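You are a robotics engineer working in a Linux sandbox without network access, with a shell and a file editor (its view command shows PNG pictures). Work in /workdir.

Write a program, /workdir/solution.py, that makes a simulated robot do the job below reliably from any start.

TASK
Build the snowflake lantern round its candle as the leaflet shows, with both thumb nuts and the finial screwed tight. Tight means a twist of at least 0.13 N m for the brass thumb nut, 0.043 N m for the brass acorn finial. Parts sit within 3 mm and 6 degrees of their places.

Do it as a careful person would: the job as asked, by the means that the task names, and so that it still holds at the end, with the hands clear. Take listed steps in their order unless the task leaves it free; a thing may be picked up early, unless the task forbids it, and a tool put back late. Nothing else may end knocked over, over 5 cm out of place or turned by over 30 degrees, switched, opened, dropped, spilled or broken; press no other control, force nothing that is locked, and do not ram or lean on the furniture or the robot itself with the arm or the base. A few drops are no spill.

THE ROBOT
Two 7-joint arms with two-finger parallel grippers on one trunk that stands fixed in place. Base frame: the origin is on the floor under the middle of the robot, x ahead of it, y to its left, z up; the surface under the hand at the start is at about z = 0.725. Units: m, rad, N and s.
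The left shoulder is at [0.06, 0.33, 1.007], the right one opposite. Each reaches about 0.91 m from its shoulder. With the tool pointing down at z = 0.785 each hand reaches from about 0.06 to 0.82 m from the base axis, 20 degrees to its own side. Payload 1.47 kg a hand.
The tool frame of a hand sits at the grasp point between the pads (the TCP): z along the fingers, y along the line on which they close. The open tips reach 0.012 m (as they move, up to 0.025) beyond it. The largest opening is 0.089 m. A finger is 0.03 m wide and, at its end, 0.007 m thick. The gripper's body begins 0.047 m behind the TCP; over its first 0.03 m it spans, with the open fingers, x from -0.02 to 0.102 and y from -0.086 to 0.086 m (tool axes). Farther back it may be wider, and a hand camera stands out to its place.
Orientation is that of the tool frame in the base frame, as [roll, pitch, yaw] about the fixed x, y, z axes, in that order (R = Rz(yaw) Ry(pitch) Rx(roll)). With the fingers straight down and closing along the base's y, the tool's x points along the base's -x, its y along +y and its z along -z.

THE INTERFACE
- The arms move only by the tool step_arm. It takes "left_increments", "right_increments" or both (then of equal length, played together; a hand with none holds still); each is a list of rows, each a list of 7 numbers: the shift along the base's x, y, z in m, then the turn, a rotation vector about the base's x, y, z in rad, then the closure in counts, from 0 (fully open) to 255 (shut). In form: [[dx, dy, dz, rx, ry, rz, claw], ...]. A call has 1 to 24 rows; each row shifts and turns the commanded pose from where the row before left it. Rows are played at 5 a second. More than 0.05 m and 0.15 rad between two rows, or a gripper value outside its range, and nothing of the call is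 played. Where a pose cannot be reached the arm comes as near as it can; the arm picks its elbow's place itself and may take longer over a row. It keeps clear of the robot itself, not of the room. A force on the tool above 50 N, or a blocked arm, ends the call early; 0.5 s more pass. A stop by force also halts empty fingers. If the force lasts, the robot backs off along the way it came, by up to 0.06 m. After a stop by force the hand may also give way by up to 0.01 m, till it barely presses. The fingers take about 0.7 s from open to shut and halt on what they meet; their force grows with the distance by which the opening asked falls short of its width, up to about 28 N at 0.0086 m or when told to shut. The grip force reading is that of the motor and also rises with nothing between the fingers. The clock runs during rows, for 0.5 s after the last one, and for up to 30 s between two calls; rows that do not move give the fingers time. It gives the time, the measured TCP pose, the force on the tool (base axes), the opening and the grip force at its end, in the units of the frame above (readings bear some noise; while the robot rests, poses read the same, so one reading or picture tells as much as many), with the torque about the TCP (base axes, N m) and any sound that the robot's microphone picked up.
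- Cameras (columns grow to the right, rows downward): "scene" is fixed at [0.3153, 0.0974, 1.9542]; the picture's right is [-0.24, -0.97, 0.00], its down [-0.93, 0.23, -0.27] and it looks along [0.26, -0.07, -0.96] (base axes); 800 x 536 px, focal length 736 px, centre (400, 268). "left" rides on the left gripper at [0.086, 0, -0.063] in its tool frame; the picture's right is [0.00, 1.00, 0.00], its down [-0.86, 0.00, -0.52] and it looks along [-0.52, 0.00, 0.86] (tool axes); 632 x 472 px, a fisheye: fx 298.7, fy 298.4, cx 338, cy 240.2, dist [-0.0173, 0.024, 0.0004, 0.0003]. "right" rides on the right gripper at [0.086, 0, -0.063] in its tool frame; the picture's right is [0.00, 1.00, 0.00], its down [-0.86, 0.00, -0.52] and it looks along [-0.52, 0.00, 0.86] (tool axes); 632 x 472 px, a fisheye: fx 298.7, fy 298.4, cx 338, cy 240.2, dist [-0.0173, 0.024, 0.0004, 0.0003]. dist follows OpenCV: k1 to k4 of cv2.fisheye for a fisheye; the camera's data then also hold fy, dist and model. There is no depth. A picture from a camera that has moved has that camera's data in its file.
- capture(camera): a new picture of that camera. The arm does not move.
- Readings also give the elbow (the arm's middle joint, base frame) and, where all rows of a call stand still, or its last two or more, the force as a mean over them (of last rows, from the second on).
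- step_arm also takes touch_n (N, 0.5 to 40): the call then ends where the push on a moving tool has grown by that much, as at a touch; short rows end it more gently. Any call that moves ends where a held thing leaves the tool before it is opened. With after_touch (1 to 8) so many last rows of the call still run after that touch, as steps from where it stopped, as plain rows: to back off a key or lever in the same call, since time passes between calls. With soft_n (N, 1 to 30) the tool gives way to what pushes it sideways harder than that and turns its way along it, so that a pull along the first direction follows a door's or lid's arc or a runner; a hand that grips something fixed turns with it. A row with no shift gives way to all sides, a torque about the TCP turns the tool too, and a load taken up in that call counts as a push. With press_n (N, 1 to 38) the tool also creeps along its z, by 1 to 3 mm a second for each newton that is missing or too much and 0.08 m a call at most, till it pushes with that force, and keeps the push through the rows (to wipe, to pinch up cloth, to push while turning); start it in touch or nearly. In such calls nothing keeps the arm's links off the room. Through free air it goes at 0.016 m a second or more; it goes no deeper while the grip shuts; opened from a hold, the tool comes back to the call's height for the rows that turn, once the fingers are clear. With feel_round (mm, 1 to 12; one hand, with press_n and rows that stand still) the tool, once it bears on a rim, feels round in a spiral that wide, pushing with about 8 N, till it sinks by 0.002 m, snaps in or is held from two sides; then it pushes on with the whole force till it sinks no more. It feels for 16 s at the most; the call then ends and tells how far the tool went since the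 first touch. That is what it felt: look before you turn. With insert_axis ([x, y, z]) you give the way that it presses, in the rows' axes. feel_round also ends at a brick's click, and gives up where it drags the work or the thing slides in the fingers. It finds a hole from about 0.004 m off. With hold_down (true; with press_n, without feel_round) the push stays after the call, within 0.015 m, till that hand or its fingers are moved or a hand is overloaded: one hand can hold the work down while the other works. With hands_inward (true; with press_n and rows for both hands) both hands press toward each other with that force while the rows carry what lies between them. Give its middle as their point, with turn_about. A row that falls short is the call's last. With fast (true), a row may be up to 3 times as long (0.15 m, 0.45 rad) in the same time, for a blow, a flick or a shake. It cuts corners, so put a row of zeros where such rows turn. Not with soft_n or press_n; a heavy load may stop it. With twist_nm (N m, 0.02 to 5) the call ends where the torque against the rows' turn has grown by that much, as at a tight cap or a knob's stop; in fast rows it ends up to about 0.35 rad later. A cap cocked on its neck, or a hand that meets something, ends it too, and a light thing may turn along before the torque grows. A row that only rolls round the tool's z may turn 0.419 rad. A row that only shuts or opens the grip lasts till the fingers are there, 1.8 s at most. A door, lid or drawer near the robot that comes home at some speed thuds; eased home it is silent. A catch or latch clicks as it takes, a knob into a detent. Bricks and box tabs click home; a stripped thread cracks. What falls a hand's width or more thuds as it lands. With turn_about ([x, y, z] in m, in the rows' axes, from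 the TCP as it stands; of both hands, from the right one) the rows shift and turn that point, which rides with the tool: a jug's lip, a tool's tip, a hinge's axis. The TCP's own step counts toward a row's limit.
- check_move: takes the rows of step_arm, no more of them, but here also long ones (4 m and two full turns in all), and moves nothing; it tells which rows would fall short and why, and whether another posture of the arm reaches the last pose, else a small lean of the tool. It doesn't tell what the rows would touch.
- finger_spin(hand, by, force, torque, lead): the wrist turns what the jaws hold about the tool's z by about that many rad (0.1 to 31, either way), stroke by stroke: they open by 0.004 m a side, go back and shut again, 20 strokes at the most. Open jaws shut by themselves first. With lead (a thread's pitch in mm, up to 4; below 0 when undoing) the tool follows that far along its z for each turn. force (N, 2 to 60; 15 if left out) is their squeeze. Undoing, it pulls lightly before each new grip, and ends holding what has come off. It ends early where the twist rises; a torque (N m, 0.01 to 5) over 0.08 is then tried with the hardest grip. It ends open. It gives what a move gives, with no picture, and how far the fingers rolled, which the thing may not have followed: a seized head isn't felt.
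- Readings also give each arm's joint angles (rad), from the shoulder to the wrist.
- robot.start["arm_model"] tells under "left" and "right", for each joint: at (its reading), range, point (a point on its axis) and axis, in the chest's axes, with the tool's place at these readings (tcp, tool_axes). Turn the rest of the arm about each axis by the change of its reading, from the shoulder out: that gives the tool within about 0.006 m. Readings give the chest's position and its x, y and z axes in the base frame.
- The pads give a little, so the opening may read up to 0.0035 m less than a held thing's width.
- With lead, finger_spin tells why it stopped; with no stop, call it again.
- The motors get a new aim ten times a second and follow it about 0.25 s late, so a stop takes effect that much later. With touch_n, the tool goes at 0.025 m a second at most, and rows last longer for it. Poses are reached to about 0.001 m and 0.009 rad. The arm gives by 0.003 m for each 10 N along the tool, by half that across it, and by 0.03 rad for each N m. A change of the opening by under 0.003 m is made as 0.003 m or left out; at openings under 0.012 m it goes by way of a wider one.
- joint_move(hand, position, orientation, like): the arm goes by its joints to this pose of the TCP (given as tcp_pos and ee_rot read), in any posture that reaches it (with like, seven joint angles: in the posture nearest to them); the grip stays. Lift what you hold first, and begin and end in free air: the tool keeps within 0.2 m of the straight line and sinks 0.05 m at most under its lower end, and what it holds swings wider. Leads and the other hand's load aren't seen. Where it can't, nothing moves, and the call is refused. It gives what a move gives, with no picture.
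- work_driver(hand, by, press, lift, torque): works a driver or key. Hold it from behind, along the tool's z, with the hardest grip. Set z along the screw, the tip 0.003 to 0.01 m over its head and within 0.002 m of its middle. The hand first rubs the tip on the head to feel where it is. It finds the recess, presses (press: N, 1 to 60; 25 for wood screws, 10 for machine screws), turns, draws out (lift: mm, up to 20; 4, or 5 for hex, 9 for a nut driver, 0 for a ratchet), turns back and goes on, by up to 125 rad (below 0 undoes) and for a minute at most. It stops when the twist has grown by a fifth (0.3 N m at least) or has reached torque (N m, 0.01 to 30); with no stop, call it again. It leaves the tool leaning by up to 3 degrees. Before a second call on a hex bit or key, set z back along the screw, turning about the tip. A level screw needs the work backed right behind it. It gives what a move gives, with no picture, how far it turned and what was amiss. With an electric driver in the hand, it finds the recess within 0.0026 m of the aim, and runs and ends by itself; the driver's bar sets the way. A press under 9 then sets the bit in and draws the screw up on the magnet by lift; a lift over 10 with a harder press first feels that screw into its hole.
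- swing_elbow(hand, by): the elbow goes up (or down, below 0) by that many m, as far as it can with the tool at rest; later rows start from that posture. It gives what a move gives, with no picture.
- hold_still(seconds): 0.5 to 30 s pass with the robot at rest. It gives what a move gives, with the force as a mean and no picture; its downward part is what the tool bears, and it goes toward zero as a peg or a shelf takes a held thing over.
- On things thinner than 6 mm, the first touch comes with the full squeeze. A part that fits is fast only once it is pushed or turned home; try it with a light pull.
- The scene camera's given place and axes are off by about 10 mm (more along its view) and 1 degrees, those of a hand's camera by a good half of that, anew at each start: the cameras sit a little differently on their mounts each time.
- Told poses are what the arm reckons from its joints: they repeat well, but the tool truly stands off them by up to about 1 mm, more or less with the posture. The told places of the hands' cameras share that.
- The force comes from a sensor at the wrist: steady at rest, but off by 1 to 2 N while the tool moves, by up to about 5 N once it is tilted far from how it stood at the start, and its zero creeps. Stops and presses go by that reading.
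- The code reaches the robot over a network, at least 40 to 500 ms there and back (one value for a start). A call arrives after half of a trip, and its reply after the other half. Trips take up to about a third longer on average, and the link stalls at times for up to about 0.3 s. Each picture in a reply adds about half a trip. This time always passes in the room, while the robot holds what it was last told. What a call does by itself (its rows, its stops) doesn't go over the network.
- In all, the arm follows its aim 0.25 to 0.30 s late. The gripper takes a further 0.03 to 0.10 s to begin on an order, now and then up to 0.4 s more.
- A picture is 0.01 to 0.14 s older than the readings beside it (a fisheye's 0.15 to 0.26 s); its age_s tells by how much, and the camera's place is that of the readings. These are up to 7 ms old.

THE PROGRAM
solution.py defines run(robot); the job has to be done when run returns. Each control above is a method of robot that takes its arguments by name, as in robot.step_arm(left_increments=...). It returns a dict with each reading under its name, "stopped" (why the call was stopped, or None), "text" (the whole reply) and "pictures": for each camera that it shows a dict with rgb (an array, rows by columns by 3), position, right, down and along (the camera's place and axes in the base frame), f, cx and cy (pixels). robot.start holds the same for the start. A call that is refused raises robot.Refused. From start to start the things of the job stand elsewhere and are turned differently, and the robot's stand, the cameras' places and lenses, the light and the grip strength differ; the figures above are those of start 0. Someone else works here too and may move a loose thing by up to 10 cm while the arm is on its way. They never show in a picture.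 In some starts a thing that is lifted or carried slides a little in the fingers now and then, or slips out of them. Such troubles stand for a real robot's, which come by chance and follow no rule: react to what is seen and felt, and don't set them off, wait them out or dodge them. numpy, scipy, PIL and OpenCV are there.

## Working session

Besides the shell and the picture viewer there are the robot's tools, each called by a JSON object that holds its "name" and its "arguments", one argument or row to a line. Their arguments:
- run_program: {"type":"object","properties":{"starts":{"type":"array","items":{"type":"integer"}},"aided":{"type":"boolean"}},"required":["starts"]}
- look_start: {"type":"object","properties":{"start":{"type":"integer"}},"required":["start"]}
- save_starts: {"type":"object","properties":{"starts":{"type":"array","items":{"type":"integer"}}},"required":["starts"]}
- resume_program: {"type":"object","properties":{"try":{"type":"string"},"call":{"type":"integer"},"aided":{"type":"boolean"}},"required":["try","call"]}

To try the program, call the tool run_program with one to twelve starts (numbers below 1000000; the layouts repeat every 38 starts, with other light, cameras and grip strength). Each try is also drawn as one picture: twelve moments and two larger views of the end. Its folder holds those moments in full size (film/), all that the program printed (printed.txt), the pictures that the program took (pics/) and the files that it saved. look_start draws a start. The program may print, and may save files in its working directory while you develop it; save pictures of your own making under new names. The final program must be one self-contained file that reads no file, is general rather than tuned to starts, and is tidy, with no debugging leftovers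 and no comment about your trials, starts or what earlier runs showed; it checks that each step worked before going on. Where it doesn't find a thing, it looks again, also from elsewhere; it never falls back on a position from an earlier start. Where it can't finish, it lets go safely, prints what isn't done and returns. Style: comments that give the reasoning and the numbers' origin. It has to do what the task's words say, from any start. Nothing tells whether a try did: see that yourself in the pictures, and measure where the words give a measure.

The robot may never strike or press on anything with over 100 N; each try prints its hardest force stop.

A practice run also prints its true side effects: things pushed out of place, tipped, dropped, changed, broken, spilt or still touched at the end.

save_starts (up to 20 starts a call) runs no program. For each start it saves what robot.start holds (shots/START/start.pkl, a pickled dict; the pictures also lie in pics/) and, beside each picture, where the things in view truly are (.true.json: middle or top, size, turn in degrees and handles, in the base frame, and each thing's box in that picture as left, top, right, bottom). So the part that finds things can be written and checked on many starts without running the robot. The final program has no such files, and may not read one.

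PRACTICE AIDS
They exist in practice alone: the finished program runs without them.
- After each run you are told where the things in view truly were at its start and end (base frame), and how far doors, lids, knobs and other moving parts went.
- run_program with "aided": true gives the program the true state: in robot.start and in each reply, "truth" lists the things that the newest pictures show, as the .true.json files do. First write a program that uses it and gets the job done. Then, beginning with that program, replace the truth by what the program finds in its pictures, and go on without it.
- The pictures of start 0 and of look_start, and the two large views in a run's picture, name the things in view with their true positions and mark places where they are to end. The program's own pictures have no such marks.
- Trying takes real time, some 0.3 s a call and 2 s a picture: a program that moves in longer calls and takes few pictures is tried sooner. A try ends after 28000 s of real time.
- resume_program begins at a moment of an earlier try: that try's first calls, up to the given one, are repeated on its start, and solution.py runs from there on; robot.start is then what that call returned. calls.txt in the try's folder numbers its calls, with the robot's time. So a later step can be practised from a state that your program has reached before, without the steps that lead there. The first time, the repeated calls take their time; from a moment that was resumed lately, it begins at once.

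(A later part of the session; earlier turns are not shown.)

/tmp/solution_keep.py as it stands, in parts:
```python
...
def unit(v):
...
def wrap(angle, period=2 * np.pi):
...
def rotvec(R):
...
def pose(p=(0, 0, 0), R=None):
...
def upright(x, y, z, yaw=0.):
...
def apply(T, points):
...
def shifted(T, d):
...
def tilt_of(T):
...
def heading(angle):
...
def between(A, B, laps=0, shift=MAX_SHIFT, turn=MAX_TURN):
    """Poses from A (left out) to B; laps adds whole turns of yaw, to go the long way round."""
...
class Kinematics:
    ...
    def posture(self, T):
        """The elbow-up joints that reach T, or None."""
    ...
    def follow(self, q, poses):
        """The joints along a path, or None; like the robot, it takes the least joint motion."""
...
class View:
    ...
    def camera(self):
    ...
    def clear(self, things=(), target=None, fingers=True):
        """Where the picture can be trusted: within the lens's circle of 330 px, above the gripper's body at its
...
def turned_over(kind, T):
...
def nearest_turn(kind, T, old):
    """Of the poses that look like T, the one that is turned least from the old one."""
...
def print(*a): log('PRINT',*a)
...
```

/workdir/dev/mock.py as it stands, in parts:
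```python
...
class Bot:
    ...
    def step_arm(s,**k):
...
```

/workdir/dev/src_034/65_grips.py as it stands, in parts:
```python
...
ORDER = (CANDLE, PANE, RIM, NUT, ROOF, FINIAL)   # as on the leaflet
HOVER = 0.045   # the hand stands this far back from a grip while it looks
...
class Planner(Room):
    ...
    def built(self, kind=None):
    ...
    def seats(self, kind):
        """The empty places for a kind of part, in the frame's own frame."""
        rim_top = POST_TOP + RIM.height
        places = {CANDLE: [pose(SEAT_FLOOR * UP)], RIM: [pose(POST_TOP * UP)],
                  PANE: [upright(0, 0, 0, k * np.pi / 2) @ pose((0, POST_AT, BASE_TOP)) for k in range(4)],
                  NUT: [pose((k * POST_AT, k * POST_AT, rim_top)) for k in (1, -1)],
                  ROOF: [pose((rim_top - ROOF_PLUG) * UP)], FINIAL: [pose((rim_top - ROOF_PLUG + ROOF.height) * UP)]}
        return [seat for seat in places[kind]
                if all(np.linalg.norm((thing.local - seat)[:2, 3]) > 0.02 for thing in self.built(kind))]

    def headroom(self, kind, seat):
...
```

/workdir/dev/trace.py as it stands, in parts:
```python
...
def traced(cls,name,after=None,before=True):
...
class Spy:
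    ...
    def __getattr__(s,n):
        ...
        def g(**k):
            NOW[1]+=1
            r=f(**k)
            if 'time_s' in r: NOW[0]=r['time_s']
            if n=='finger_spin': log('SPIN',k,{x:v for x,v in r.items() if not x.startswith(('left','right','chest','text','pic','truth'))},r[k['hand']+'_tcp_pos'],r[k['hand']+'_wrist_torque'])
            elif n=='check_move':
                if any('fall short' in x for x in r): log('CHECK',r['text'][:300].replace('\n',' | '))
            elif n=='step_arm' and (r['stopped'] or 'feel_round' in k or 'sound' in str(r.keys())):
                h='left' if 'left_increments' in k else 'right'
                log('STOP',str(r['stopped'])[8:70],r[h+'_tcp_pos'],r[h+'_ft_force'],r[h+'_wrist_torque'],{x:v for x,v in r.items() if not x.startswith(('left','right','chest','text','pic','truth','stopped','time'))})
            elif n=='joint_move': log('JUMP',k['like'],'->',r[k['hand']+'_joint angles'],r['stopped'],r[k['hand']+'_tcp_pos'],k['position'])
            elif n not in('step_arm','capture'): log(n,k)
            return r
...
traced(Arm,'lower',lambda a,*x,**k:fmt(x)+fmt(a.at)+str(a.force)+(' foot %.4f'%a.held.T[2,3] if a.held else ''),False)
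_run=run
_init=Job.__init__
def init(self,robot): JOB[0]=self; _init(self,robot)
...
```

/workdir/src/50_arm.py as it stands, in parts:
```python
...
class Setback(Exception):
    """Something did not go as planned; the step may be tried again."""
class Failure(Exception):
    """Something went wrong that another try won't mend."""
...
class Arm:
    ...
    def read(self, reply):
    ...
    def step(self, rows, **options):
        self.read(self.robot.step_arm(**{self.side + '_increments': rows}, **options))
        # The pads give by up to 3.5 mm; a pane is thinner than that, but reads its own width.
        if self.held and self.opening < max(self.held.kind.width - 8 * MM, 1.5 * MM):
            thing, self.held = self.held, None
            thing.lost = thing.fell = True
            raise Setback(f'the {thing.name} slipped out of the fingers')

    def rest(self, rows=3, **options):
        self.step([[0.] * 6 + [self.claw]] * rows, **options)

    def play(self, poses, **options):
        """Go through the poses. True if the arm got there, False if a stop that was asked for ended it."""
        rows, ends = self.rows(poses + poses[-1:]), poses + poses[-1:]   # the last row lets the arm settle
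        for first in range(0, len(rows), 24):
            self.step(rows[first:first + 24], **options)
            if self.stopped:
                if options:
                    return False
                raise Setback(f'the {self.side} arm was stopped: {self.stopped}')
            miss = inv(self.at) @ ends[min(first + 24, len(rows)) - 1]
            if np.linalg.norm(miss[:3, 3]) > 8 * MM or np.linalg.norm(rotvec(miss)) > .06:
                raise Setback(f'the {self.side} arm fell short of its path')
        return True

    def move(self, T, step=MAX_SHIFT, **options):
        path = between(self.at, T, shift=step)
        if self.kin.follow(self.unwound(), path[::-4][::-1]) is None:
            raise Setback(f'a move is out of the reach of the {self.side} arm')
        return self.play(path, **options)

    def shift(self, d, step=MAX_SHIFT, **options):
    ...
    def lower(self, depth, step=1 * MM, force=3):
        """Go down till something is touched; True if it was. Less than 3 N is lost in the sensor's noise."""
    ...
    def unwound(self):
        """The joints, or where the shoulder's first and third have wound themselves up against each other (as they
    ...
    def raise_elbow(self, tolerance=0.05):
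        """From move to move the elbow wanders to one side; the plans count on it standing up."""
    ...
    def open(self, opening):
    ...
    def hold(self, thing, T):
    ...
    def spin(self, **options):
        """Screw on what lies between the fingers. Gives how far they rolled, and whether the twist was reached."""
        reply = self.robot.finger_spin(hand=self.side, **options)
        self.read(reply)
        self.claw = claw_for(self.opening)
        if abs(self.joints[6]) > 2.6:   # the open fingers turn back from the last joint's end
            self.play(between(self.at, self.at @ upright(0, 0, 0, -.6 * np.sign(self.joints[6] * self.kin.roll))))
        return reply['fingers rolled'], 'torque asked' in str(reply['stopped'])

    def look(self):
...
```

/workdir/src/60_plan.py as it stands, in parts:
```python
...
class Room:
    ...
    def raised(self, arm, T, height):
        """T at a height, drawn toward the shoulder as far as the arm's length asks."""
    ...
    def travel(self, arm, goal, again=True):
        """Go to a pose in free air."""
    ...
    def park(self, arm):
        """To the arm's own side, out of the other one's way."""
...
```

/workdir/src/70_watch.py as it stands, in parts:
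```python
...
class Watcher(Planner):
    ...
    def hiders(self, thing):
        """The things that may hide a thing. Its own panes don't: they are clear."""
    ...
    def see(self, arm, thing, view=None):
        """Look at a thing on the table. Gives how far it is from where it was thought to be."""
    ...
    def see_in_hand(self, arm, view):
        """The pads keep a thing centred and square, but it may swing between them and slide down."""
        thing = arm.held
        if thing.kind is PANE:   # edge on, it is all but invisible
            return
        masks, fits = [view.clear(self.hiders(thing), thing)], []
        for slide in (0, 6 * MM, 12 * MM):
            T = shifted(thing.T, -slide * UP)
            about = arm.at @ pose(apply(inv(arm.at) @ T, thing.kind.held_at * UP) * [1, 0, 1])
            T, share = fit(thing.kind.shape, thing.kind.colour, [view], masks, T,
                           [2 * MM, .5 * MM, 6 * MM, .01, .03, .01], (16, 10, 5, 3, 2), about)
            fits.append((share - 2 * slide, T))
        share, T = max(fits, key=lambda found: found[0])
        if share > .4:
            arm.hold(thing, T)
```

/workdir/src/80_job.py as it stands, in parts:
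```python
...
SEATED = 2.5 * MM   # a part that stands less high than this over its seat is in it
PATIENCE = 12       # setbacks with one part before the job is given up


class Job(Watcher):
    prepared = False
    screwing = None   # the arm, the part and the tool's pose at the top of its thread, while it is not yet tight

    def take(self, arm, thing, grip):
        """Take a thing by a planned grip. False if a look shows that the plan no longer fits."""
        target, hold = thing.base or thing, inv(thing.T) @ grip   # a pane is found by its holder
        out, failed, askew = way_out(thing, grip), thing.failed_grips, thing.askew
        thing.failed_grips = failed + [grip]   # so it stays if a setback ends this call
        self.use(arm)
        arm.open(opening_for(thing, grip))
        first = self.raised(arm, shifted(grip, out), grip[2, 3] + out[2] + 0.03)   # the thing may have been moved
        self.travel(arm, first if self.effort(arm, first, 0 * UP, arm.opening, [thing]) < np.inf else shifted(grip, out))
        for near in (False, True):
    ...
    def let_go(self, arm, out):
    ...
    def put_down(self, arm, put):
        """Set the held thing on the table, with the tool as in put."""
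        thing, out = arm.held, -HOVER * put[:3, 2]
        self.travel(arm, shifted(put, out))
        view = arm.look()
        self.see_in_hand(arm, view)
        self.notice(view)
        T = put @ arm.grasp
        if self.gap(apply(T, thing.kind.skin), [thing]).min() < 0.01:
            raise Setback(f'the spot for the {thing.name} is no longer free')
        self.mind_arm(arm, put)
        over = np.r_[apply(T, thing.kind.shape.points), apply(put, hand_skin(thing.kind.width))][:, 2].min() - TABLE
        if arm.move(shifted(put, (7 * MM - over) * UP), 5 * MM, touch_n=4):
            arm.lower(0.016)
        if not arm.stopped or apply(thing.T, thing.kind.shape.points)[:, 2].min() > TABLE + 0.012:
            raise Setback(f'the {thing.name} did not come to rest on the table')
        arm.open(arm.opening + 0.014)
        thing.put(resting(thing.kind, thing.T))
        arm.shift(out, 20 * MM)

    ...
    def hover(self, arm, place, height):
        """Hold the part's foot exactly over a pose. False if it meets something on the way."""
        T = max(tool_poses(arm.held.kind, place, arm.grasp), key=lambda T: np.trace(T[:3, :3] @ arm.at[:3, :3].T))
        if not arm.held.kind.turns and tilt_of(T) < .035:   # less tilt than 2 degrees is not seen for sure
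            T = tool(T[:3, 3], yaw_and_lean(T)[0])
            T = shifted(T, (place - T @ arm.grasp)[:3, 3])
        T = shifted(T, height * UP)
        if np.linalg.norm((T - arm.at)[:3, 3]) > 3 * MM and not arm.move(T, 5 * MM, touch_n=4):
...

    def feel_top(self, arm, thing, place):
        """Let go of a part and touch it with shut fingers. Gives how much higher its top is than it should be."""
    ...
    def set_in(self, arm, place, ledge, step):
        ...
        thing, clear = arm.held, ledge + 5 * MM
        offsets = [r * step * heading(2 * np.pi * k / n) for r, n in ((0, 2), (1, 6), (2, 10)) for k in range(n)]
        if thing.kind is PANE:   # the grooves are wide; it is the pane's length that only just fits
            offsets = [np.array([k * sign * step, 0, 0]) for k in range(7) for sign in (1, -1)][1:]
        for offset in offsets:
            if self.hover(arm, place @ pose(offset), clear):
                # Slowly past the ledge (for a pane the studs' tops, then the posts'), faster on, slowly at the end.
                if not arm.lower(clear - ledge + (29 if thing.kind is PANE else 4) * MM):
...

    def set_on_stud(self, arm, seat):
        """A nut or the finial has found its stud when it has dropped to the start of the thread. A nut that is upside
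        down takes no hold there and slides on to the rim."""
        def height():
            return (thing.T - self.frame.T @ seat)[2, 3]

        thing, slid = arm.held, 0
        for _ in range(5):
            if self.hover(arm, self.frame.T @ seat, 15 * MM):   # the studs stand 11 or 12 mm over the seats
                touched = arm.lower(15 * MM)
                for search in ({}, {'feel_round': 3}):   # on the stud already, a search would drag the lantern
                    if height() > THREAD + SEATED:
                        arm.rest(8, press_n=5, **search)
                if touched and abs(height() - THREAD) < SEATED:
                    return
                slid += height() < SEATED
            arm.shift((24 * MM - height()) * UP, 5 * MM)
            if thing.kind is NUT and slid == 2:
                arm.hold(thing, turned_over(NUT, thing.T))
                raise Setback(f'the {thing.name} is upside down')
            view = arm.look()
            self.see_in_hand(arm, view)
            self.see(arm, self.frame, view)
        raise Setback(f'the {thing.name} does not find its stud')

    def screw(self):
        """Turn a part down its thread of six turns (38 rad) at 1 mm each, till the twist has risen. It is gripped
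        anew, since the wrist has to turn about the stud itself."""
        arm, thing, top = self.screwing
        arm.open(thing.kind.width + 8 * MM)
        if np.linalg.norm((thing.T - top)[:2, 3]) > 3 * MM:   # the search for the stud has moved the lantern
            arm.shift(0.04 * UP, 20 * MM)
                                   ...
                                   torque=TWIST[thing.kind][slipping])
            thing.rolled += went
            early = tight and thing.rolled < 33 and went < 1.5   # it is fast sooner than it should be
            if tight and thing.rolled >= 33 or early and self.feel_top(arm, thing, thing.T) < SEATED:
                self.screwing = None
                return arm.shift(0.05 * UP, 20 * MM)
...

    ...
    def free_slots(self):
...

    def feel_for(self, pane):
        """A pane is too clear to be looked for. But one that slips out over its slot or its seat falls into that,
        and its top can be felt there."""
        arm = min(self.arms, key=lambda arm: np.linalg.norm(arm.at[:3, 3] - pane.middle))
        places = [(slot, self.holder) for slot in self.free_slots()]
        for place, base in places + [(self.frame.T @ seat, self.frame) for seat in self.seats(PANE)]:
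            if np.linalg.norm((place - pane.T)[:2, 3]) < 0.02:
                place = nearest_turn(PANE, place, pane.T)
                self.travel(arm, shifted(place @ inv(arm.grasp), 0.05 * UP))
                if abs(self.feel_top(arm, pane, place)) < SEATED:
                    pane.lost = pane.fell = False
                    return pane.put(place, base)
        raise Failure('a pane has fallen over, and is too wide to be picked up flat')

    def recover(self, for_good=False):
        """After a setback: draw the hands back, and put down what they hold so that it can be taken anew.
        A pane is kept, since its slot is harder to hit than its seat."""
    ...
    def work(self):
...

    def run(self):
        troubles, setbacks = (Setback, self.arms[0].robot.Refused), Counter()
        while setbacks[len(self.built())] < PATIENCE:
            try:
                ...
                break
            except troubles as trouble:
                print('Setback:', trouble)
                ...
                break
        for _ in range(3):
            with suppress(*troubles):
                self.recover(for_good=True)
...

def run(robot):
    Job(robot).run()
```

```bash
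cd /workdir && cp -r src dev/src_038 && python - <<'E'
import re
def sub(f,a,b):
    s=open(f).read(); assert s.count(a)==1,(f,a,s.count(a)); open(f,'w').write(s.replace(a,b))
W='src/70_watch.py'; J='src/80_job.py'; A='src/50_arm.py'; G='src/65_grips.py'; P='src/60_plan.py'
sub(W,"""        share, T = max(fits, key=lambda found: found[0])
        if share > .4:
            arm.hold(thing, T)
""","""        share, T = max(fits, key=lambda found: found[0])
        if not thing.kind.turns and np.linalg.norm(rotvec(inv(thing.T) @ T)) < .055:
            # One picture gives a round thing's swing to 3 degrees and its distance to 2 mm, which is worse than
            # the grip does. Only a plain slide is taken from it, by how far the thing has moved across the view.
            ray = unit(thing.middle - view.camera[:3, 3])
            across = UP - ray[2] * ray
            rise = (apply(T, thing.kind.height / 2 * UP) - thing.middle) @ across / max(across @ across, .25)
            T = shifted(thing.T, rise * UP * (abs(rise) > 1.5 * MM))
        if share > .4:
            arm.hold(thing, T)

    def see_lantern(self, arm):
        \"\"\"Look at the held part and the lantern. Gives how far that is from where it was thought to be.\"\"\"
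        view = arm.look()
        self.see_in_hand(arm, view)
        moved = self.see(arm, self.frame, view)
        for roof in self.built(ROOF):   # it has 1.2 mm of play each way, and takes its stud along
            T, share = fit(ROOF.shape, 'green', [view], [view.clear(self.hiders(roof), roof)], roof.T,
                           [2 * MM, 2 * MM, 0, 0, 0, .03], (8, 4, 2, 2))
            if share > .6:
                roof.put(T, self.frame)
        return moved
""")
sub(G,"""                  ROOF: [pose((rim_top - ROOF_PLUG) * UP)], FINIAL: [pose((rim_top - ROOF_PLUG + ROOF.height) * UP)]}
        return [seat for seat in places[kind]
""","""                  ROOF: [pose((rim_top - ROOF_PLUG) * UP)],
                  FINIAL: [pose(apply(roof.local, ROOF.height * UP)) for roof in self.built(ROOF)]}
        return [seat for seat in places[kind]
""")
sub(J,"""            view = arm.look()
            self.see_in_hand(arm, view)
            if self.see(arm, self.frame, view) < 8 * MM:
                if thing.kind is RIM:
                    self.travel(arm, T)
                    self.see_in_hand(arm, arm.look())
                return seat
""","""            if self.see_lantern(arm) < 8 * MM:
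                if thing.kind is RIM:
                    self.travel(arm, T)
                    self.see_in_hand(arm, arm.look())
                return self.seats(FINIAL)[0] if thing.kind is FINIAL else seat
""")
sub(J,"""        if not arm.held.kind.turns and tilt_of(T) < .035:   # less tilt than 2 degrees is not seen for sure
""","""        if not arm.held.kind.turns and tilt_of(T) < .035:   # a tilt of under 2 degrees does no harm
""")
sub(J,"""        offsets = [r * step * heading(2 * np.pi * k / n) for r, n in ((0, 2), (1, 6), (2, 10)) for k in range(n)]
        if thing.kind is PANE:   # the grooves are wide; it is the pane's length that only just fits
            offsets = [np.array([k * sign * step, 0, 0]) for k in range(7) for sign in (1, -1)][1:]
        for offset in offsets:
            if self.hover(arm, place @ pose(offset), clear):
""","""        # A pane's grooves are wide; it is its length that only just fits.
        for offset in ALONG if thing.kind is PANE else ABOUT:
            if self.hover(arm, place @ pose(step * offset), clear):
""")
sub(J,"""PATIENCE = 12       # setbacks with one part before the job is given up
""","""PATIENCE = 12       # setbacks with one part before the job is given up
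# The spots at which a part is tried, in steps of what it may miss by: round its seat, or along it.
ABOUT = [r * heading(2 * np.pi * k / n) for r, n in ((0, 2), (1, 6), (2, 10)) for k in range(n)]
ALONG = [k * heading(way) for k in range(7) for way in (0, np.pi)][1:]
""")
s=open(J).read()
a=s.index("    def set_on_stud("); b=s.index("    def screw(self)")
s=s[:a]+'''    def set_on_stud(self, arm, seat):
        """A nut or the finial has found its stud when it has dropped to the start of the thread, or when a light pull
        lifts more than the part itself. A nut that is upside down takes no hold, and slides on to the rim."""
        def height():
            return (thing.T - self.frame.T @ seat)[2, 3]

        thing, slid = arm.held, 0
        # A plain push lets the hole's chamfer do its work. For a nut the robot then feels round; that would tip the
        # loose roof, so the finial is tried at one spot after another.
        offsets, searches = (np.zeros((5, 3)), [{}, {'feel_round': 3}]) if thing.kind is NUT else (ABOUT, [{}])
        for offset in offsets:
            if self.hover(arm, self.frame.T @ seat @ pose(1.6 * MM * offset), 15 * MM):   # studs are 11 or 12 mm high
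                weight = arm.weigh()
                touched = arm.lower(15 * MM)
                for search in searches:
                    if height() > THREAD + SEATED:
                        arm.rest(8, press_n=5, **search)
                if touched and abs(height() - THREAD) < SEATED:
                    return
                slid += height() < SEATED
                arm.shift(4 * MM * UP, 2 * MM, touch_n=4)
                if arm.weigh() > weight + 1 and arm.lower(9 * MM):   # the roof alone weighs 2 N
                    return
            arm.shift(max(15 * MM - height(), 0) * UP, 5 * MM)
            if thing.kind is NUT and slid == 2:
                arm.hold(thing, turned_over(NUT, thing.T))
                raise Setback(f'the {thing.name} is upside down')
            self.see_lantern(arm)
        raise Setback(f'the {thing.name} does not find its stud')

'''+s[b:]
a=s.index("    def feel_for("); b=s.index("    def recover(")
s=s[:a]+'''    def feel_for(self, pane):
        """A pane is too clear to be looked for. But one that slips out over its slot or its seat falls into that.
        In a seat its top is felt; in a slot it may lean, and the next grip will tell."""
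        arm = min(self.arms, key=lambda arm: np.linalg.norm(arm.at[:3, 3] - pane.middle))
        places = [(slot, self.holder) for slot in self.free_slots()]
        for place, base in places + [(self.frame.T @ seat, self.frame) for seat in self.seats(PANE)]:
            if np.linalg.norm((place - pane.T)[:2, 3]) < 0.02:
                place = nearest_turn(PANE, place, pane.T)
                if base is self.frame:
                    self.travel(arm, shifted(place @ inv(arm.grasp), 0.05 * UP))
                if base is self.holder or abs(self.feel_top(arm, pane, place)) < SEATED:
                    pane.lost = pane.fell = False
                    return pane.put(place, base)
        raise Failure('a pane has fallen over, and is too wide to be picked up flat')

'''+s[b:]
open(J,'w').write(s)
sub(J,"""    def run(self):
        troubles, setbacks = (Setback, self.arms[0].robot.Refused), Counter()
""","""    def wind_up(self):
        \"\"\"Leave the hands empty and clear of the work, and tell what is not done.\"\"\"
        for _ in range(3):
            with suppress(*self.troubles):
                self.recover(for_good=True)
        for arm in self.arms:
            with suppress(*self.troubles):
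                if arm.held:   # for want of a better place, it is set on whatever is below
                    arm.lower(arm.at[2, 3] - TABLE, 5 * MM, 5)
                    self.let_go(arm, HOVER * UP)
            with suppress(*self.troubles):
                self.park(arm)
        left = [thing.name for kind in ORDER for thing in self.things
                if thing.kind is kind and thing not in self.built()]
        if self.screwing:
            print('Not screwed tight:', self.screwing[1].name)
        print('Not built in: ' + ', '.join(left) if left else 'All parts are in.')

    def run(self):
        setbacks = Counter()
""")
sub(J,"            except troubles as trouble:","            except self.troubles as trouble:")
s=open(J).read(); a=s.index("        for _ in range(3):\n            with suppress(*troubles)"); b=s.index("\n\ndef run(robot)")
s=s[:a]+"        self.wind_up()\n"+s[b:]; open(J,'w').write(s)
sub(J,"""class Job(Watcher):
    prepared = False
    screwing = None   # the arm, the part and the tool's pose at the top of its thread, while it is not yet tight
""","""class Job(Watcher):
    def __init__(self, robot):
        super().__init__(robot)
        self.troubles, self.prepared = (Setback, robot.Refused), False
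        self.screwing = None   # the arm, the part and the tool's pose at the top of its thread, till that is tight
""")
sub(A,"""        if self.kin.follow(self.unwound(), path[::-4][::-1]) is None:
""","""        if all(self.kin.follow(q, path[::-4][::-1]) is None for q in (self.joints, self.unwound())):
""")
sub(A,"""    def play(self, poses, **options):""","""    def weigh(self):
        \"\"\"What the hand bears, in N over the sensor's zero. At rest this repeats to 0.3 N.\"\"\"
        rows = [[0.] * 6 + [self.claw]] * 3
        return -self.step(rows)[self.side + '_mean force'][2]

    def play(self, poses, **options):""")
sub(A,"""        self.read(self.robot.step_arm(**{self.side + '_increments': rows}, **options))
""","""        reply = self.robot.step_arm(**{self.side + '_increments': rows}, **options)
        self.read(reply)
""")
sub(A,"""            raise Setback(f'the {thing.name} slipped out of the fingers')

    def rest(self, rows=3, **options):
        self.step([[0.] * 6 + [self.claw]] * rows, **options)
""","""            raise Setback(f'the {thing.name} slipped out of the fingers')
        return reply

    def rest(self, rows=3, **options):
        return self.step([[0.] * 6 + [self.claw]] * rows, **options)
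""")
sub(A,"""        rows = [[0.] * 6 + [self.claw]] * 3
        return -self.step(rows)[self.side + '_mean force'][2]
""","""        return -self.rest().get(self.side + '_mean force', self.force)[2]
""")
sub(A,"""        if abs(self.joints[6]) > 2.6:   # the open fingers turn back from the last joint's end
            self.play(between(self.at, self.at @ upright(0, 0, 0, -.6 * np.sign(self.joints[6] * self.kin.roll))))
""","""        # Near the last joint's end the strokes swing the elbow down, so the open fingers turn back and it is raised.
        plain = self.kin.posture(self.at)
        last = self.joints[6] + (0 if plain is None else wrap(plain[6] - self.joints[6]))
        if abs(last) > 2:
            self.play(between(self.at, self.at @ upright(0, 0, 0, (1.5 - abs(last)) * np.sign(last * self.kin.roll))))
        self.raise_elbow(0.04)
""")
E
sed -n '/def spin/,/def look/p' src/50_arm.py
```

```text
    def spin(self, **options):
        """Screw on what lies between the fingers. Gives how far they rolled, and whether the twist was reached."""
        reply = self.robot.finger_spin(hand=self.side, **options)
        self.read(reply)
        self.claw = claw_for(self.opening)
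        # Near the last joint's end the strokes swing the elbow down, so the open fingers turn back and it is raised.
        plain = self.kin.posture(self.at)
        last = self.joints[6] + (0 if plain is None else wrap(plain[6] - self.joints[6]))
        if abs(last) > 2:
            self.play(between(self.at, self.at @ upright(0, 0, 0, (1.5 - abs(last)) * np.sign(last * self.kin.roll))))
        self.raise_elbow(0.04)
        return reply['fingers rolled'], 'torque asked' in str(reply['stopped'])

    def look(self):
```

```bash
cd /workdir && python - <<'E'
def sub(f,a,b):
    s=open(f).read(); assert s.count(a)==1,(f,a,s.count(a)); open(f,'w').write(s.replace(a,b))
J='src/80_job.py'; A='src/50_arm.py'
sub(A,"""        # Near the last joint's end the strokes swing the elbow down, so the open fingers turn back and it is raised.
        plain = self.kin.posture(self.at)
        last = self.joints[6] + (0 if plain is None else wrap(plain[6] - self.joints[6]))
        if abs(last) > 2:
            self.play(between(self.at, self.at @ upright(0, 0, 0, (1.5 - abs(last)) * np.sign(last * self.kin.roll))))
        self.raise_elbow(0.04)
        return reply['fingers rolled'], 'torque asked' in str(reply['stopped'])
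""","""        return reply['fingers rolled'], 'torque asked' in str(reply['stopped'])

    def turn_back(self):
        \"\"\"Screwing runs the last joint to its end and swings the elbow down; this undoes both, with open fingers.\"\"\"
        plain = self.kin.posture(self.at)
        last = self.joints[6] + (0 if plain is None else wrap(plain[6] - self.joints[6]))
        if abs(last) > 2:
            self.play(between(self.at, self.at @ upright(0, 0, 0, (1.5 - abs(last)) * np.sign(last * self.kin.roll))))
        self.raise_elbow(0.04)
""")
sub(A,"""            if self.stopped:
                if options:
                    return False
                raise Setback(f'the {self.side} arm was stopped: {self.stopped}')
            miss = inv(self.at) @ ends[min(first + 24, len(rows)) - 1]
            if np.linalg.norm(miss[:3, 3]) > 8 * MM or np.linalg.norm(rotvec(miss)) > .06:
                raise Setback(f'the {self.side} arm fell short of its path')
""","""            if self.stopped and options:
                return False
            miss = inv(self.at) @ ends[min(first + 24, len(rows)) - 1]
            if self.stopped or np.linalg.norm(miss[:3, 3]) > 8 * MM or np.linalg.norm(rotvec(miss)) > .06:
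                self.barred.append(poses[-1])
                trouble = f'the {self.side} arm did not get to the end of its path: {self.stopped or "it fell short"}'
                if not self.stopped:   # it may be pushing on something; after a stop it backs off by itself
                    self.step(self.rows([self.at @ pose(-np.clip(1.5 * miss[:3, 3], -0.025, 0.025))]))
                raise Setback(trouble)
""")
sub(J,"""            thing.rolled += went
            early = tight and thing.rolled < 33 and went < 1.5   # it is fast sooner than it should be
""","""            thing.rolled += went
            arm.turn_back()
            early = tight and thing.rolled < 33 and went < 1.5   # it is fast sooner than it should be
""")
E
python - <<'E'
s=open('/workdir/dev/trace.py').read()
s=s.replace("r[k['hand']+'_tcp_pos'],r[k['hand']+'_wrist_torque'])\n            elif n=='check_move'","r[k['hand']+'_tcp_pos'],r[k['hand']+'_wrist_torque'],r[k['hand']+'_joint angles'])\n            elif n=='check_move'")
s=s.replace("_run=run\n","traced(Arm,'weigh',lambda a:'',False)\n_run=run\n")
open('/workdir/dev/trace.py','w').write(s)
E
sed -n '/def screw/,/def build_in/p' src/80_job.py; python dev/build.py dev/trace.py
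```

```text
    def screw(self):
        """Turn a part down its thread of six turns (38 rad) at 1 mm each, till the twist has risen. It is gripped
        anew, since the wrist has to turn about the stud itself."""
        arm, thing, top = self.screwing
        arm.open(thing.kind.width + 8 * MM)
        if np.linalg.norm((thing.T - top)[:2, 3]) > 3 * MM:   # the search for the stud has moved the lantern
            arm.shift(0.04 * UP, 20 * MM)
        if np.linalg.norm((arm.at - top)[:3, 3]) > 0.015:   # that, or a setback has come between
            self.use(arm)
            self.travel(arm, shifted(top, 0.04 * UP))
            self.see(arm, self.frame)
            top[:2, 3] = thing.T[:2, 3]
            arm.settle(shifted(top, 0.04 * UP))
        for _ in range(8):
            sunk, slipping = min(thing.rolled / (2 * np.pi) * MM, THREAD), thing.rolled > 43
            arm.settle(tool(top[:3, 3] - sunk * UP, yaw_and_lean(arm.at)[0]))
            went, tight = arm.spin(by=8 if slipping else min(31, 45 - thing.rolled), lead=.1 if slipping else 1.,
                                   torque=TWIST[thing.kind][slipping])
            thing.rolled += went
            arm.turn_back()
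            early = tight and thing.rolled < 33 and went < 1.5   # it is fast sooner than it should be
            if tight and thing.rolled >= 33 or early and self.feel_top(arm, thing, thing.T) < SEATED:
                self.screwing = None
                return arm.shift(0.05 * UP, 20 * MM)
            if early:
                break
        raise Failure(f'the {thing.name} is on its stud, but does not screw down tight')

    def build_in(self, thing):
```

{"name": "run_program", "arguments": {
  "starts": [133,134,135,136,137,138,139,140,141,142,143,144],
  "aided": true
}}

```text
start 133: the program ran to its end; ended at 1321 s after 479 calls; force stops 0; side effects: none; picture: runs/044_start133/film.png
truly, at the start (base frame, m): red lantern frame middle [0.568, -0.046, 0.81], turned -61.0 degrees; cream church candle middle [0.72, -0.07, 0.772], turned -29.0 degrees; snowflake pane middle [0.568, 0.158, 0.793], turned -94.0 degrees; snowflake pane middle [0.616, 0.154, 0.793], turned -94.0 degrees; snowflake pane middle [0.66, 0.151, 0.793], turned -94.0 degrees; snowflake pane middle [0.707, 0.147, 0.793], turned -94.0 degrees; red top rim middle [0.641, -0.25, 0.731], turned -1.0 degrees; green lantern roof middle [0.727, 0.39, 0.761], turned -93.0 degrees; brass thumb nut middle [0.38, -0.344, 0.732], turned -73.0 degrees; brass thumb nut middle [0.432, -0.211, 0.732], turned -60.0 degrees; brass acorn finial middle [0.511, 0.389, 0.737], turned 136.0 degrees; pane holder middle [0.638, 0.153, 0.739], turned -94.0 degrees
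truly, at the end (base frame, m): red lantern frame middle [0.566, -0.046, 0.81], turned -61.0 degrees; cream church candle middle [0.566, -0.046, 0.785], turned -174.0 degrees; snowflake pane middle [0.593, -0.095, 0.807], turned -151.0 degrees; snowflake pane middle [0.615, -0.019, 0.807], turned 119.0 degrees; snowflake pane middle [0.538, 0.003, 0.807], turned -151.0 degrees; snowflake pane middle [0.517, -0.074, 0.807], turned -61.0 degrees; red top rim middle [0.565, -0.047, 0.877], turned -61.0 degrees; green lantern roof middle [0.566, -0.047, 0.911], turned 29.0 degrees; brass thumb nut middle [0.642, -0.068, 0.89], turned 93.0 degrees; brass thumb nut middle [0.49, -0.024, 0.89], turned -89.0 degrees; brass acorn finial middle [0.566, -0.047, 0.955], turned -110.0 degrees

start 134: the program ran to its end; ended at 1252 s after 432 calls; force stops 0; side effects: none; picture: runs/044_start134/film.png
truly, at the start (base frame, m): red lantern frame middle [0.453, -0.111, 0.81], turned -93.0 degrees; cream church candle middle [0.588, -0.155, 0.772], turned 151.0 degrees; snowflake pane middle [0.468, 0.204, 0.793], turned -120.0 degrees; snowflake pane middle [0.509, 0.18, 0.793], turned -120.0 degrees; snowflake pane middle [0.547, 0.158, 0.793], turned -120.0 degrees; snowflake pane middle [0.589, 0.134, 0.793], turned -120.0 degrees; red top rim middle [0.723, -0.357, 0.731], turned -111.0 degrees; green lantern roof middle [0.74, 0.294, 0.761], turned -6.0 degrees; brass thumb nut middle [0.62, -0.026, 0.732], turned -24.0 degrees; brass thumb nut middle [0.417, -0.283, 0.732], turned -176.0 degrees; brass acorn finial middle [0.509, 0.325, 0.737], turned 10.0 degrees; pane holder middle [0.528, 0.169, 0.739], turned -120.0 degrees
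truly, at the end (base frame, m): red lantern frame middle [0.453, -0.112, 0.81], turned -93.0 degrees; cream church candle middle [0.453, -0.111, 0.785], turned -81.0 degrees; snowflake pane middle [0.398, -0.108, 0.807], turned -93.0 degrees; snowflake pane middle [0.509, -0.115, 0.807], turned -93.0 degrees; snowflake pane middle [0.45, -0.168, 0.807], turned -3.0 degrees; red top rim middle [0.453, -0.112, 0.877], turned 87.0 degrees; green lantern roof middle [0.453, -0.112, 0.911], turned -93.0 degrees; brass thumb nut middle [0.506, -0.171, 0.89], turned 171.0 degrees; brass thumb nut middle [0.4, -0.052, 0.89], turned 88.0 degrees; brass acorn finial middle [0.453, -0.112, 0.955], turned 140.0 degrees

start 135: the program ran to its end; ended at 1315 s after 537 calls; force stops 0; side effects: none; picture: runs/044_start135/film.png
truly, at the start (base frame, m): red lantern frame middle [0.555, -0.173, 0.81], turned -156.0 degrees; cream church candle middle [0.717, -0.29, 0.772], turned -87.0 degrees; snowflake pane middle [0.46, 0.079, 0.793], turned -111.0 degrees; snowflake pane middle [0.505, 0.062, 0.793], turned -111.0 degrees; snowflake pane middle [0.546, 0.047, 0.793], turned -111.0 degrees; snowflake pane middle [0.591, 0.03, 0.793], turned -111.0 degrees; red top rim middle [0.672, -0.411, 0.731], turned 84.0 degrees; green lantern roof middle [0.673, 0.298, 0.761], turned -62.0 degrees; brass thumb nut middle [0.695, -0.539, 0.732], turned -176.0 degrees; brass thumb nut middle [0.382, -0.275, 0.732], turned -161.0 degrees; brass acorn finial middle [0.887, 0.128, 0.737], turned 125.0 degrees; pane holder middle [0.526, 0.054, 0.739], turned -111.0 degrees
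truly, at the end (base frame, m): red lantern frame middle [0.554, -0.174, 0.81], turned -156.0 degrees; cream church candle middle [0.554, -0.174, 0.785], turned -67.0 degrees; snowflake pane middle [0.503, -0.197, 0.807], turned -66.0 degrees; snowflake pane middle [0.531, -0.122, 0.807], turned -156.0 degrees; snowflake pane middle [0.577, -0.225, 0.807], turned -156.0 degrees; snowflake pane middle [0.605, -0.151, 0.807], turned 114.0 degrees; red top rim middle [0.555, -0.173, 0.877], turned 24.0 degrees; green lantern roof middle [0.556, -0.174, 0.911], turned -156.0 degrees; brass thumb nut middle [0.583, -0.1, 0.89], turned 14.0 degrees; brass thumb nut middle [0.526, -0.248, 0.89], turned 16.0 degrees; brass acorn finial middle [0.556, -0.174, 0.955], turned 35.0 degrees

start 136: the program ran to its end; ended at 1194 s after 482 calls; force stops 0; side effects: none; picture: runs/044_start136/film.png
truly, at the start (base frame, m): red lantern frame middle [0.557, -0.053, 0.81], turned -86.0 degrees; cream church candle middle [0.531, -0.23, 0.772], turned -9.0 degrees; snowflake pane middle [0.52, 0.111, 0.793], turned -91.0 degrees; snowflake pane middle [0.568, 0.11, 0.793], turned -91.0 degrees; snowflake pane middle [0.611, 0.109, 0.793], turned -91.0 degrees; snowflake pane middle [0.659, 0.108, 0.793], turned -91.0 degrees; red top rim middle [0.738, -0.32, 0.731], turned -114.0 degrees; green lantern roof middle [0.699, 0.34, 0.761], turned 42.0 degrees; brass thumb nut middle [0.397, -0.095, 0.732], turned -82.0 degrees; brass thumb nut middle [0.668, -0.11, 0.732], turned 131.0 degrees; brass acorn finial middle [0.515, 0.307, 0.737], turned 28.0 degrees; pane holder middle [0.589, 0.109, 0.739], turned -91.0 degrees
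truly, at the end (base frame, m): red lantern frame middle [0.471, -0.078, 0.81], turned -86.0 degrees; cream church candle middle [0.472, -0.078, 0.785], turned 43.0 degrees; snowflake pane middle [0.468, -0.022, 0.807], turned -176.0 degrees; snowflake pane middle [0.416, -0.083, 0.807], turned 94.0 degrees; snowflake pane middle [0.527, -0.074, 0.807], turned -86.0 degrees; snowflake pane middle [0.476, -0.134, 0.807], turned 4.0 degrees; red top rim middle [0.472, -0.078, 0.877], turned 94.0 degrees; green lantern roof middle [0.472, -0.078, 0.911], turned -86.0 degrees; brass thumb nut middle [0.411, -0.027, 0.89], turned 10.0 degrees; brass thumb nut middle [0.531, -0.13, 0.89], turned -27.0 degrees; brass acorn finial middle [0.472, -0.078, 0.955], turned 173.0 degrees

start 137: the program ran to its end; ended at 1188 s after 454 calls; force stops 0; side effects: none; picture: runs/044_start137/film.png
truly, at the start (base frame, m): red lantern frame middle [0.606, 0.064, 0.81], turned -93.0 degrees; cream church candle middle [0.557, -0.095, 0.772], turned -97.0 degrees; snowflake pane middle [0.435, 0.239, 0.793], turned -71.0 degrees; snowflake pane middle [0.48, 0.255, 0.793], turned -71.0 degrees; snowflake pane middle [0.522, 0.27, 0.793], turned -71.0 degrees; snowflake pane middle [0.567, 0.286, 0.793], turned -71.0 degrees; red top rim middle [0.716, -0.331, 0.731], turned 39.0 degrees; green lantern roof middle [0.766, 0.464, 0.761], turned 57.0 degrees; brass thumb nut middle [0.71, 0.196, 0.732], turned -160.0 degrees; brass thumb nut middle [0.71, -0.077, 0.732], turned -167.0 degrees; brass acorn finial middle [0.709, 0.315, 0.737], turned 103.0 degrees; pane holder middle [0.501, 0.263, 0.739], turned -71.0 degrees
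truly, at the end (base frame, m): red lantern frame middle [0.606, 0.065, 0.81], turned -93.0 degrees; cream church candle middle [0.606, 0.065, 0.785], turned 30.0 degrees; snowflake pane middle [0.55, 0.068, 0.807], turned 87.0 degrees; snowflake pane middle [0.609, 0.121, 0.807], turned 177.0 degrees; snowflake pane middle [0.603, 0.009, 0.807], turned 177.0 degrees; red top rim middle [0.606, 0.065, 0.877], turned 87.0 degrees; green lantern roof middle [0.606, 0.065, 0.911], turned 176.0 degrees; brass thumb nut middle [0.659, 0.006, 0.89], turned -170.0 degrees; brass thumb nut middle [0.553, 0.124, 0.89], turned 43.0 degrees; brass acorn finial middle [0.606, 0.065, 0.955], turned 69.0 degrees

start 138: the program ran to its end; ended at 1285 s after 518 calls; force stops 0; side effects: none; picture: runs/044_start138/film.png
truly, at the start (base frame, m): red lantern frame middle [0.651, -0.048, 0.81], turned -88.0 degrees; cream church candle middle [0.72, -0.216, 0.772], turned 5.0 degrees; snowflake pane middle [0.565, 0.125, 0.793], turned -85.0 degrees; snowflake pane middle [0.612, 0.129, 0.793], turned -85.0 degrees; snowflake pane middle [0.656, 0.132, 0.793], turned -85.0 degrees; snowflake pane middle [0.704, 0.137, 0.793], turned -85.0 degrees; red top rim middle [0.707, -0.388, 0.731], turned 79.0 degrees; green lantern roof middle [0.669, 0.417, 0.761], turned -64.0 degrees; brass thumb nut middle [0.625, -0.192, 0.732], turned 57.0 degrees; brass thumb nut middle [0.447, -0.292, 0.732], turned -168.0 degrees; brass acorn finial middle [0.515, -0.005, 0.737], turned 177.0 degrees; pane holder middle [0.634, 0.131, 0.739], turned -85.0 degrees
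truly, at the end (base frame, m): red lantern frame middle [0.43, -0.107, 0.81], turned -87.0 degrees; cream church candle middle [0.43, -0.106, 0.785], turned -92.0 degrees; snowflake pane middle [0.427, -0.05, 0.807], turned -176.0 degrees; snowflake pane middle [0.486, -0.104, 0.807], turned 93.0 degrees; snowflake pane middle [0.434, -0.163, 0.807], turned -177.0 degrees; red top rim middle [0.43, -0.106, 0.877], turned 93.0 degrees; green lantern roof middle [0.43, -0.106, 0.911], turned 4.0 degrees; brass thumb nut middle [0.489, -0.159, 0.89], turned 84.0 degrees; brass thumb nut middle [0.37, -0.054, 0.89], turned -116.0 degrees; brass acorn finial middle [0.43, -0.106, 0.955], turned 142.0 degrees

start 139: the program ran to its end; ended at 1190 s after 462 calls; force stops 0; side effects: none; picture: runs/044_start139/film.png
truly, at the start (base frame, m): red lantern frame middle [0.528, -0.025, 0.81], turned -80.0 degrees; cream church candle middle [0.559, -0.254, 0.772], turned -122.0 degrees; snowflake pane middle [0.571, 0.178, 0.793], turned -90.0 degrees; snowflake pane middle [0.619, 0.178, 0.793], turned -90.0 degrees; snowflake pane middle [0.663, 0.177, 0.793], turned -90.0 degrees; snowflake pane middle [0.711, 0.177, 0.793], turned -90.0 degrees; red top rim middle [0.721, -0.389, 0.731], turned 171.0 degrees; green lantern roof middle [0.681, 0.418, 0.761], turned -15.0 degrees; brass thumb nut middle [0.651, 0.074, 0.732], turned -47.0 degrees; brass thumb nut middle [0.57, -0.157, 0.732], turned -102.0 degrees; brass acorn finial middle [0.46, 0.28, 0.737], turned 175.0 degrees; pane holder middle [0.641, 0.177, 0.739], turned -90.0 degrees
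truly, at the end (base frame, m): red lantern frame middle [0.528, -0.025, 0.81], turned -79.0 degrees; cream church candle middle [0.527, -0.025, 0.785], turned -120.0 degrees; snowflake pane middle [0.518, 0.03, 0.807], turned 11.0 degrees; snowflake pane middle [0.474, -0.035, 0.807], turned -79.0 degrees; snowflake pane middle [0.584, -0.015, 0.807], turned -79.0 degrees; snowflake pane middle [0.538, -0.08, 0.807], turned 11.0 degrees; red top rim middle [0.528, -0.025, 0.877], turned 101.0 degrees; green lantern roof middle [0.528, -0.025, 0.911], turned 101.0 degrees; brass thumb nut middle [0.593, -0.07, 0.89], turned 143.0 degrees; brass thumb nut middle [0.463, 0.02, 0.89], turned -129.0 degrees; brass acorn finial middle [0.528, -0.025, 0.955], turned -159.0 degrees

start 140: the program ran to its end; ended at 1150 s after 447 calls; force stops 0; side effects: none; picture: runs/044_start140/film.png
truly, at the start (base frame, m): red lantern frame middle [0.427, 0.013, 0.81], turned -76.0 degrees; cream church candle middle [0.592, -0.047, 0.772], turned 150.0 degrees; snowflake pane middle [0.563, 0.239, 0.793], turned -98.0 degrees; snowflake pane middle [0.61, 0.232, 0.793], turned -98.0 degrees; snowflake pane middle [0.654, 0.225, 0.793], turned -98.0 degrees; snowflake pane middle [0.701, 0.218, 0.793], turned -98.0 degrees; red top rim middle [0.823, -0.279, 0.731], turned 3.0 degrees; green lantern roof middle [0.615, 0.398, 0.761], turned -42.0 degrees; brass thumb nut middle [0.702, -0.029, 0.732], turned 1.0 degrees; brass thumb nut middle [0.62, -0.108, 0.732], turned 174.0 degrees; brass acorn finial middle [0.464, 0.236, 0.737], turned -156.0 degrees; pane holder middle [0.632, 0.228, 0.739], turned -98.0 degrees
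truly, at the end (base frame, m): red lantern frame middle [0.426, 0.013, 0.81], turned -76.0 degrees; cream church candle middle [0.427, 0.013, 0.785], turned -135.0 degrees; snowflake pane middle [0.413, 0.067, 0.807], turned -166.0 degrees; snowflake pane middle [0.372, -0.001, 0.807], turned 103.0 degrees; snowflake pane middle [0.44, -0.042, 0.807], turned 14.0 degrees; red top rim middle [0.427, 0.012, 0.877], turned -77.0 degrees; green lantern roof middle [0.427, 0.012, 0.911], turned 104.0 degrees; brass thumb nut middle [0.494, -0.029, 0.89], turned -88.0 degrees; brass thumb nut middle [0.359, 0.054, 0.89], turned 101.0 degrees; brass acorn finial middle [0.427, 0.012, 0.955], turned 100.0 degrees

start 141: the program ran to its end; ended at 1224 s after 474 calls; force stops 0; side effects: none; picture: runs/044_start141/film.png
truly, at the start (base frame, m): red lantern frame middle [0.462, 0.001, 0.81], turned -155.0 degrees; cream church candle middle [0.648, -0.204, 0.772], turned 117.0 degrees; snowflake pane middle [0.574, 0.183, 0.793], turned -90.0 degrees; snowflake pane middle [0.622, 0.183, 0.793], turned -90.0 degrees; snowflake pane middle [0.666, 0.182, 0.793], turned -90.0 degrees; snowflake pane middle [0.714, 0.182, 0.793], turned -90.0 degrees; red top rim middle [0.707, -0.404, 0.731], turned 75.0 degrees; green lantern roof middle [0.69, 0.341, 0.761], turned -1.0 degrees; brass thumb nut middle [0.708, -0.049, 0.732], turned 71.0 degrees; brass thumb nut middle [0.383, -0.138, 0.732], turned 155.0 degrees; brass acorn finial middle [0.424, 0.154, 0.737], turned -165.0 degrees; pane holder middle [0.644, 0.182, 0.739], turned -90.0 degrees
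truly, at the end (base frame, m): red lantern frame middle [0.462, 0.003, 0.81], turned -155.0 degrees; cream church candle middle [0.463, 0.003, 0.785], turned -51.0 degrees; snowflake pane middle [0.439, 0.054, 0.807], turned -155.0 degrees; snowflake pane middle [0.412, -0.02, 0.807], turned -65.0 degrees; snowflake pane middle [0.512, 0.027, 0.807], turned -65.0 degrees; snowflake pane middle [0.486, -0.048, 0.807], turned -155.0 degrees; red top rim middle [0.462, 0.004, 0.877], turned 25.0 degrees; green lantern roof middle [0.462, 0.004, 0.911], turned 26.0 degrees; brass thumb nut middle [0.489, 0.078, 0.89], turned -129.0 degrees; brass acorn finial middle [0.462, 0.004, 0.955], turned 42.0 degrees

start 142: the program ran to its end; ended at 1539 s after 669 calls; force stops 0; side effects: none; picture: runs/044_start142/film.png
truly, at the start (base frame, m): red lantern frame middle [0.6, 0.03, 0.81], turned -111.0 degrees; cream church candle middle [0.496, -0.146, 0.772], turned 166.0 degrees; snowflake pane middle [0.46, 0.28, 0.793], turned -111.0 degrees; snowflake pane middle [0.505, 0.263, 0.793], turned -111.0 degrees; snowflake pane middle [0.546, 0.248, 0.793], turned -111.0 degrees; snowflake pane middle [0.591, 0.231, 0.793], turned -111.0 degrees; red top rim middle [0.711, -0.352, 0.731], turned -68.0 degrees; green lantern roof middle [0.809, 0.406, 0.761], turned -75.0 degrees; brass thumb nut middle [0.754, -0.104, 0.732], turned 83.0 degrees; brass thumb nut middle [0.58, -0.156, 0.732], turned -57.0 degrees; brass acorn finial middle [0.732, 0.174, 0.737], turned -150.0 degrees; pane holder middle [0.526, 0.255, 0.739], turned -111.0 degrees
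truly, at the end (base frame, m): red lantern frame middle [0.6, 0.029, 0.81], turned -111.0 degrees; cream church candle middle [0.6, 0.029, 0.785], turned -168.0 degrees; snowflake pane middle [0.653, 0.009, 0.807], turned -111.0 degrees; snowflake pane middle [0.547, 0.05, 0.807], turned 69.0 degrees; snowflake pane middle [0.62, 0.082, 0.807], turned -21.0 degrees; snowflake pane middle [0.58, -0.023, 0.807], turned -21.0 degrees; red top rim middle [0.599, 0.028, 0.877], turned -111.0 degrees; green lantern roof middle [0.599, 0.029, 0.911], turned -21.0 degrees; brass thumb nut middle [0.632, -0.043, 0.89], turned -69.0 degrees; brass thumb nut middle [0.567, 0.101, 0.89], turned -136.0 degrees; brass acorn finial middle [0.599, 0.029, 0.955], turned 169.0 degrees

start 143: the program ran to its end; ended at 586 s after 355 calls; force stops 5, the hardest at 57 N; side effects: none; picture: runs/044_start143/film.png
truly, at the start (base frame, m): red lantern frame middle [0.705, -0.123, 0.81], turned 92.0 degrees; cream church candle middle [0.521, -0.053, 0.772], turned 160.0 degrees; snowflake pane middle [0.562, 0.066, 0.793], turned -82.0 degrees; snowflake pane middle [0.61, 0.073, 0.793], turned -82.0 degrees; snowflake pane middle [0.653, 0.079, 0.793], turned -82.0 degrees; snowflake pane middle [0.7, 0.086, 0.793], turned -82.0 degrees; red top rim middle [0.688, -0.454, 0.731], turned 26.0 degrees; green lantern roof middle [0.839, 0.243, 0.761], turned 145.0 degrees; brass thumb nut middle [0.593, -0.247, 0.732], turned -177.0 degrees; brass thumb nut middle [0.492, -0.315, 0.732], turned -8.0 degrees; brass acorn finial middle [0.68, 0.277, 0.737], turned 30.0 degrees; pane holder middle [0.631, 0.076, 0.739], turned -82.0 degrees
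truly, at the end (base frame, m): red lantern frame middle [0.33, -0.102, 0.81], turned 111.0 degrees; cream church candle middle [0.331, -0.102, 0.785], turned -51.0 degrees; snowflake pane middle [0.309, -0.05, 0.807], turned 21.0 degrees; snowflake pane middle [0.277, -0.123, 0.807], turned -69.0 degrees; snowflake pane middle [0.383, -0.083, 0.807], turned -69.0 degrees; snowflake pane middle [0.351, -0.155, 0.807], turned 21.0 degrees; red top rim middle [0.431, 0.016, 0.742], turned 122.0 degrees; green lantern roof middle [0.839, 0.243, 0.761], turned 145.0 degrees; brass thumb nut middle [0.593, -0.247, 0.732], turned -177.0 degrees; brass thumb nut middle [0.492, -0.315, 0.732], turned -8.0 degrees; brass acorn finial middle [0.68, 0.277, 0.737], turned 30.0 degrees

start 144: the program ran to its end; ended at 1195 s after 487 calls; force stops 0; side effects: none; picture: runs/044_start144/film.png
truly, at the start (base frame, m): red lantern frame middle [0.507, -0.183, 0.81], turned 75.0 degrees; cream church candle middle [0.558, -0.353, 0.772], turned 34.0 degrees; snowflake pane middle [0.567, 0.045, 0.793], turned -100.0 degrees; snowflake pane middle [0.614, 0.037, 0.793], turned -100.0 degrees; snowflake pane middle [0.658, 0.03, 0.793], turned -100.0 degrees; snowflake pane middle [0.705, 0.022, 0.793], turned -100.0 degrees; red top rim middle [0.721, -0.486, 0.731], turned 2.0 degrees; green lantern roof middle [0.705, 0.261, 0.761], turned -49.0 degrees; brass thumb nut middle [0.702, -0.084, 0.732], turned -177.0 degrees; brass thumb nut middle [0.694, -0.246, 0.732], turned -15.0 degrees; brass acorn finial middle [0.483, 0.004, 0.737], turned -154.0 degrees; pane holder middle [0.636, 0.034, 0.739], turned -100.0 degrees
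truly, at the end (base frame, m): red lantern frame middle [0.506, -0.183, 0.81], turned 75.0 degrees; cream church candle middle [0.507, -0.183, 0.785], turned -128.0 degrees; snowflake pane middle [0.491, -0.237, 0.807], turned 165.0 degrees; snowflake pane middle [0.56, -0.198, 0.807], turned -105.0 degrees; snowflake pane middle [0.521, -0.13, 0.807], turned -15.0 degrees; snowflake pane middle [0.452, -0.169, 0.807], turned 75.0 degrees; red top rim middle [0.507, -0.183, 0.877], turned -105.0 degrees; green lantern roof middle [0.507, -0.183, 0.911], turned 165.0 degrees; brass thumb nut middle [0.546, -0.252, 0.89], turned 111.0 degrees; brass thumb nut middle [0.467, -0.115, 0.89], turned -101.0 degrees; brass acorn finial middle [0.507, -0.183, 0.955], turned 77.0 degrees
```

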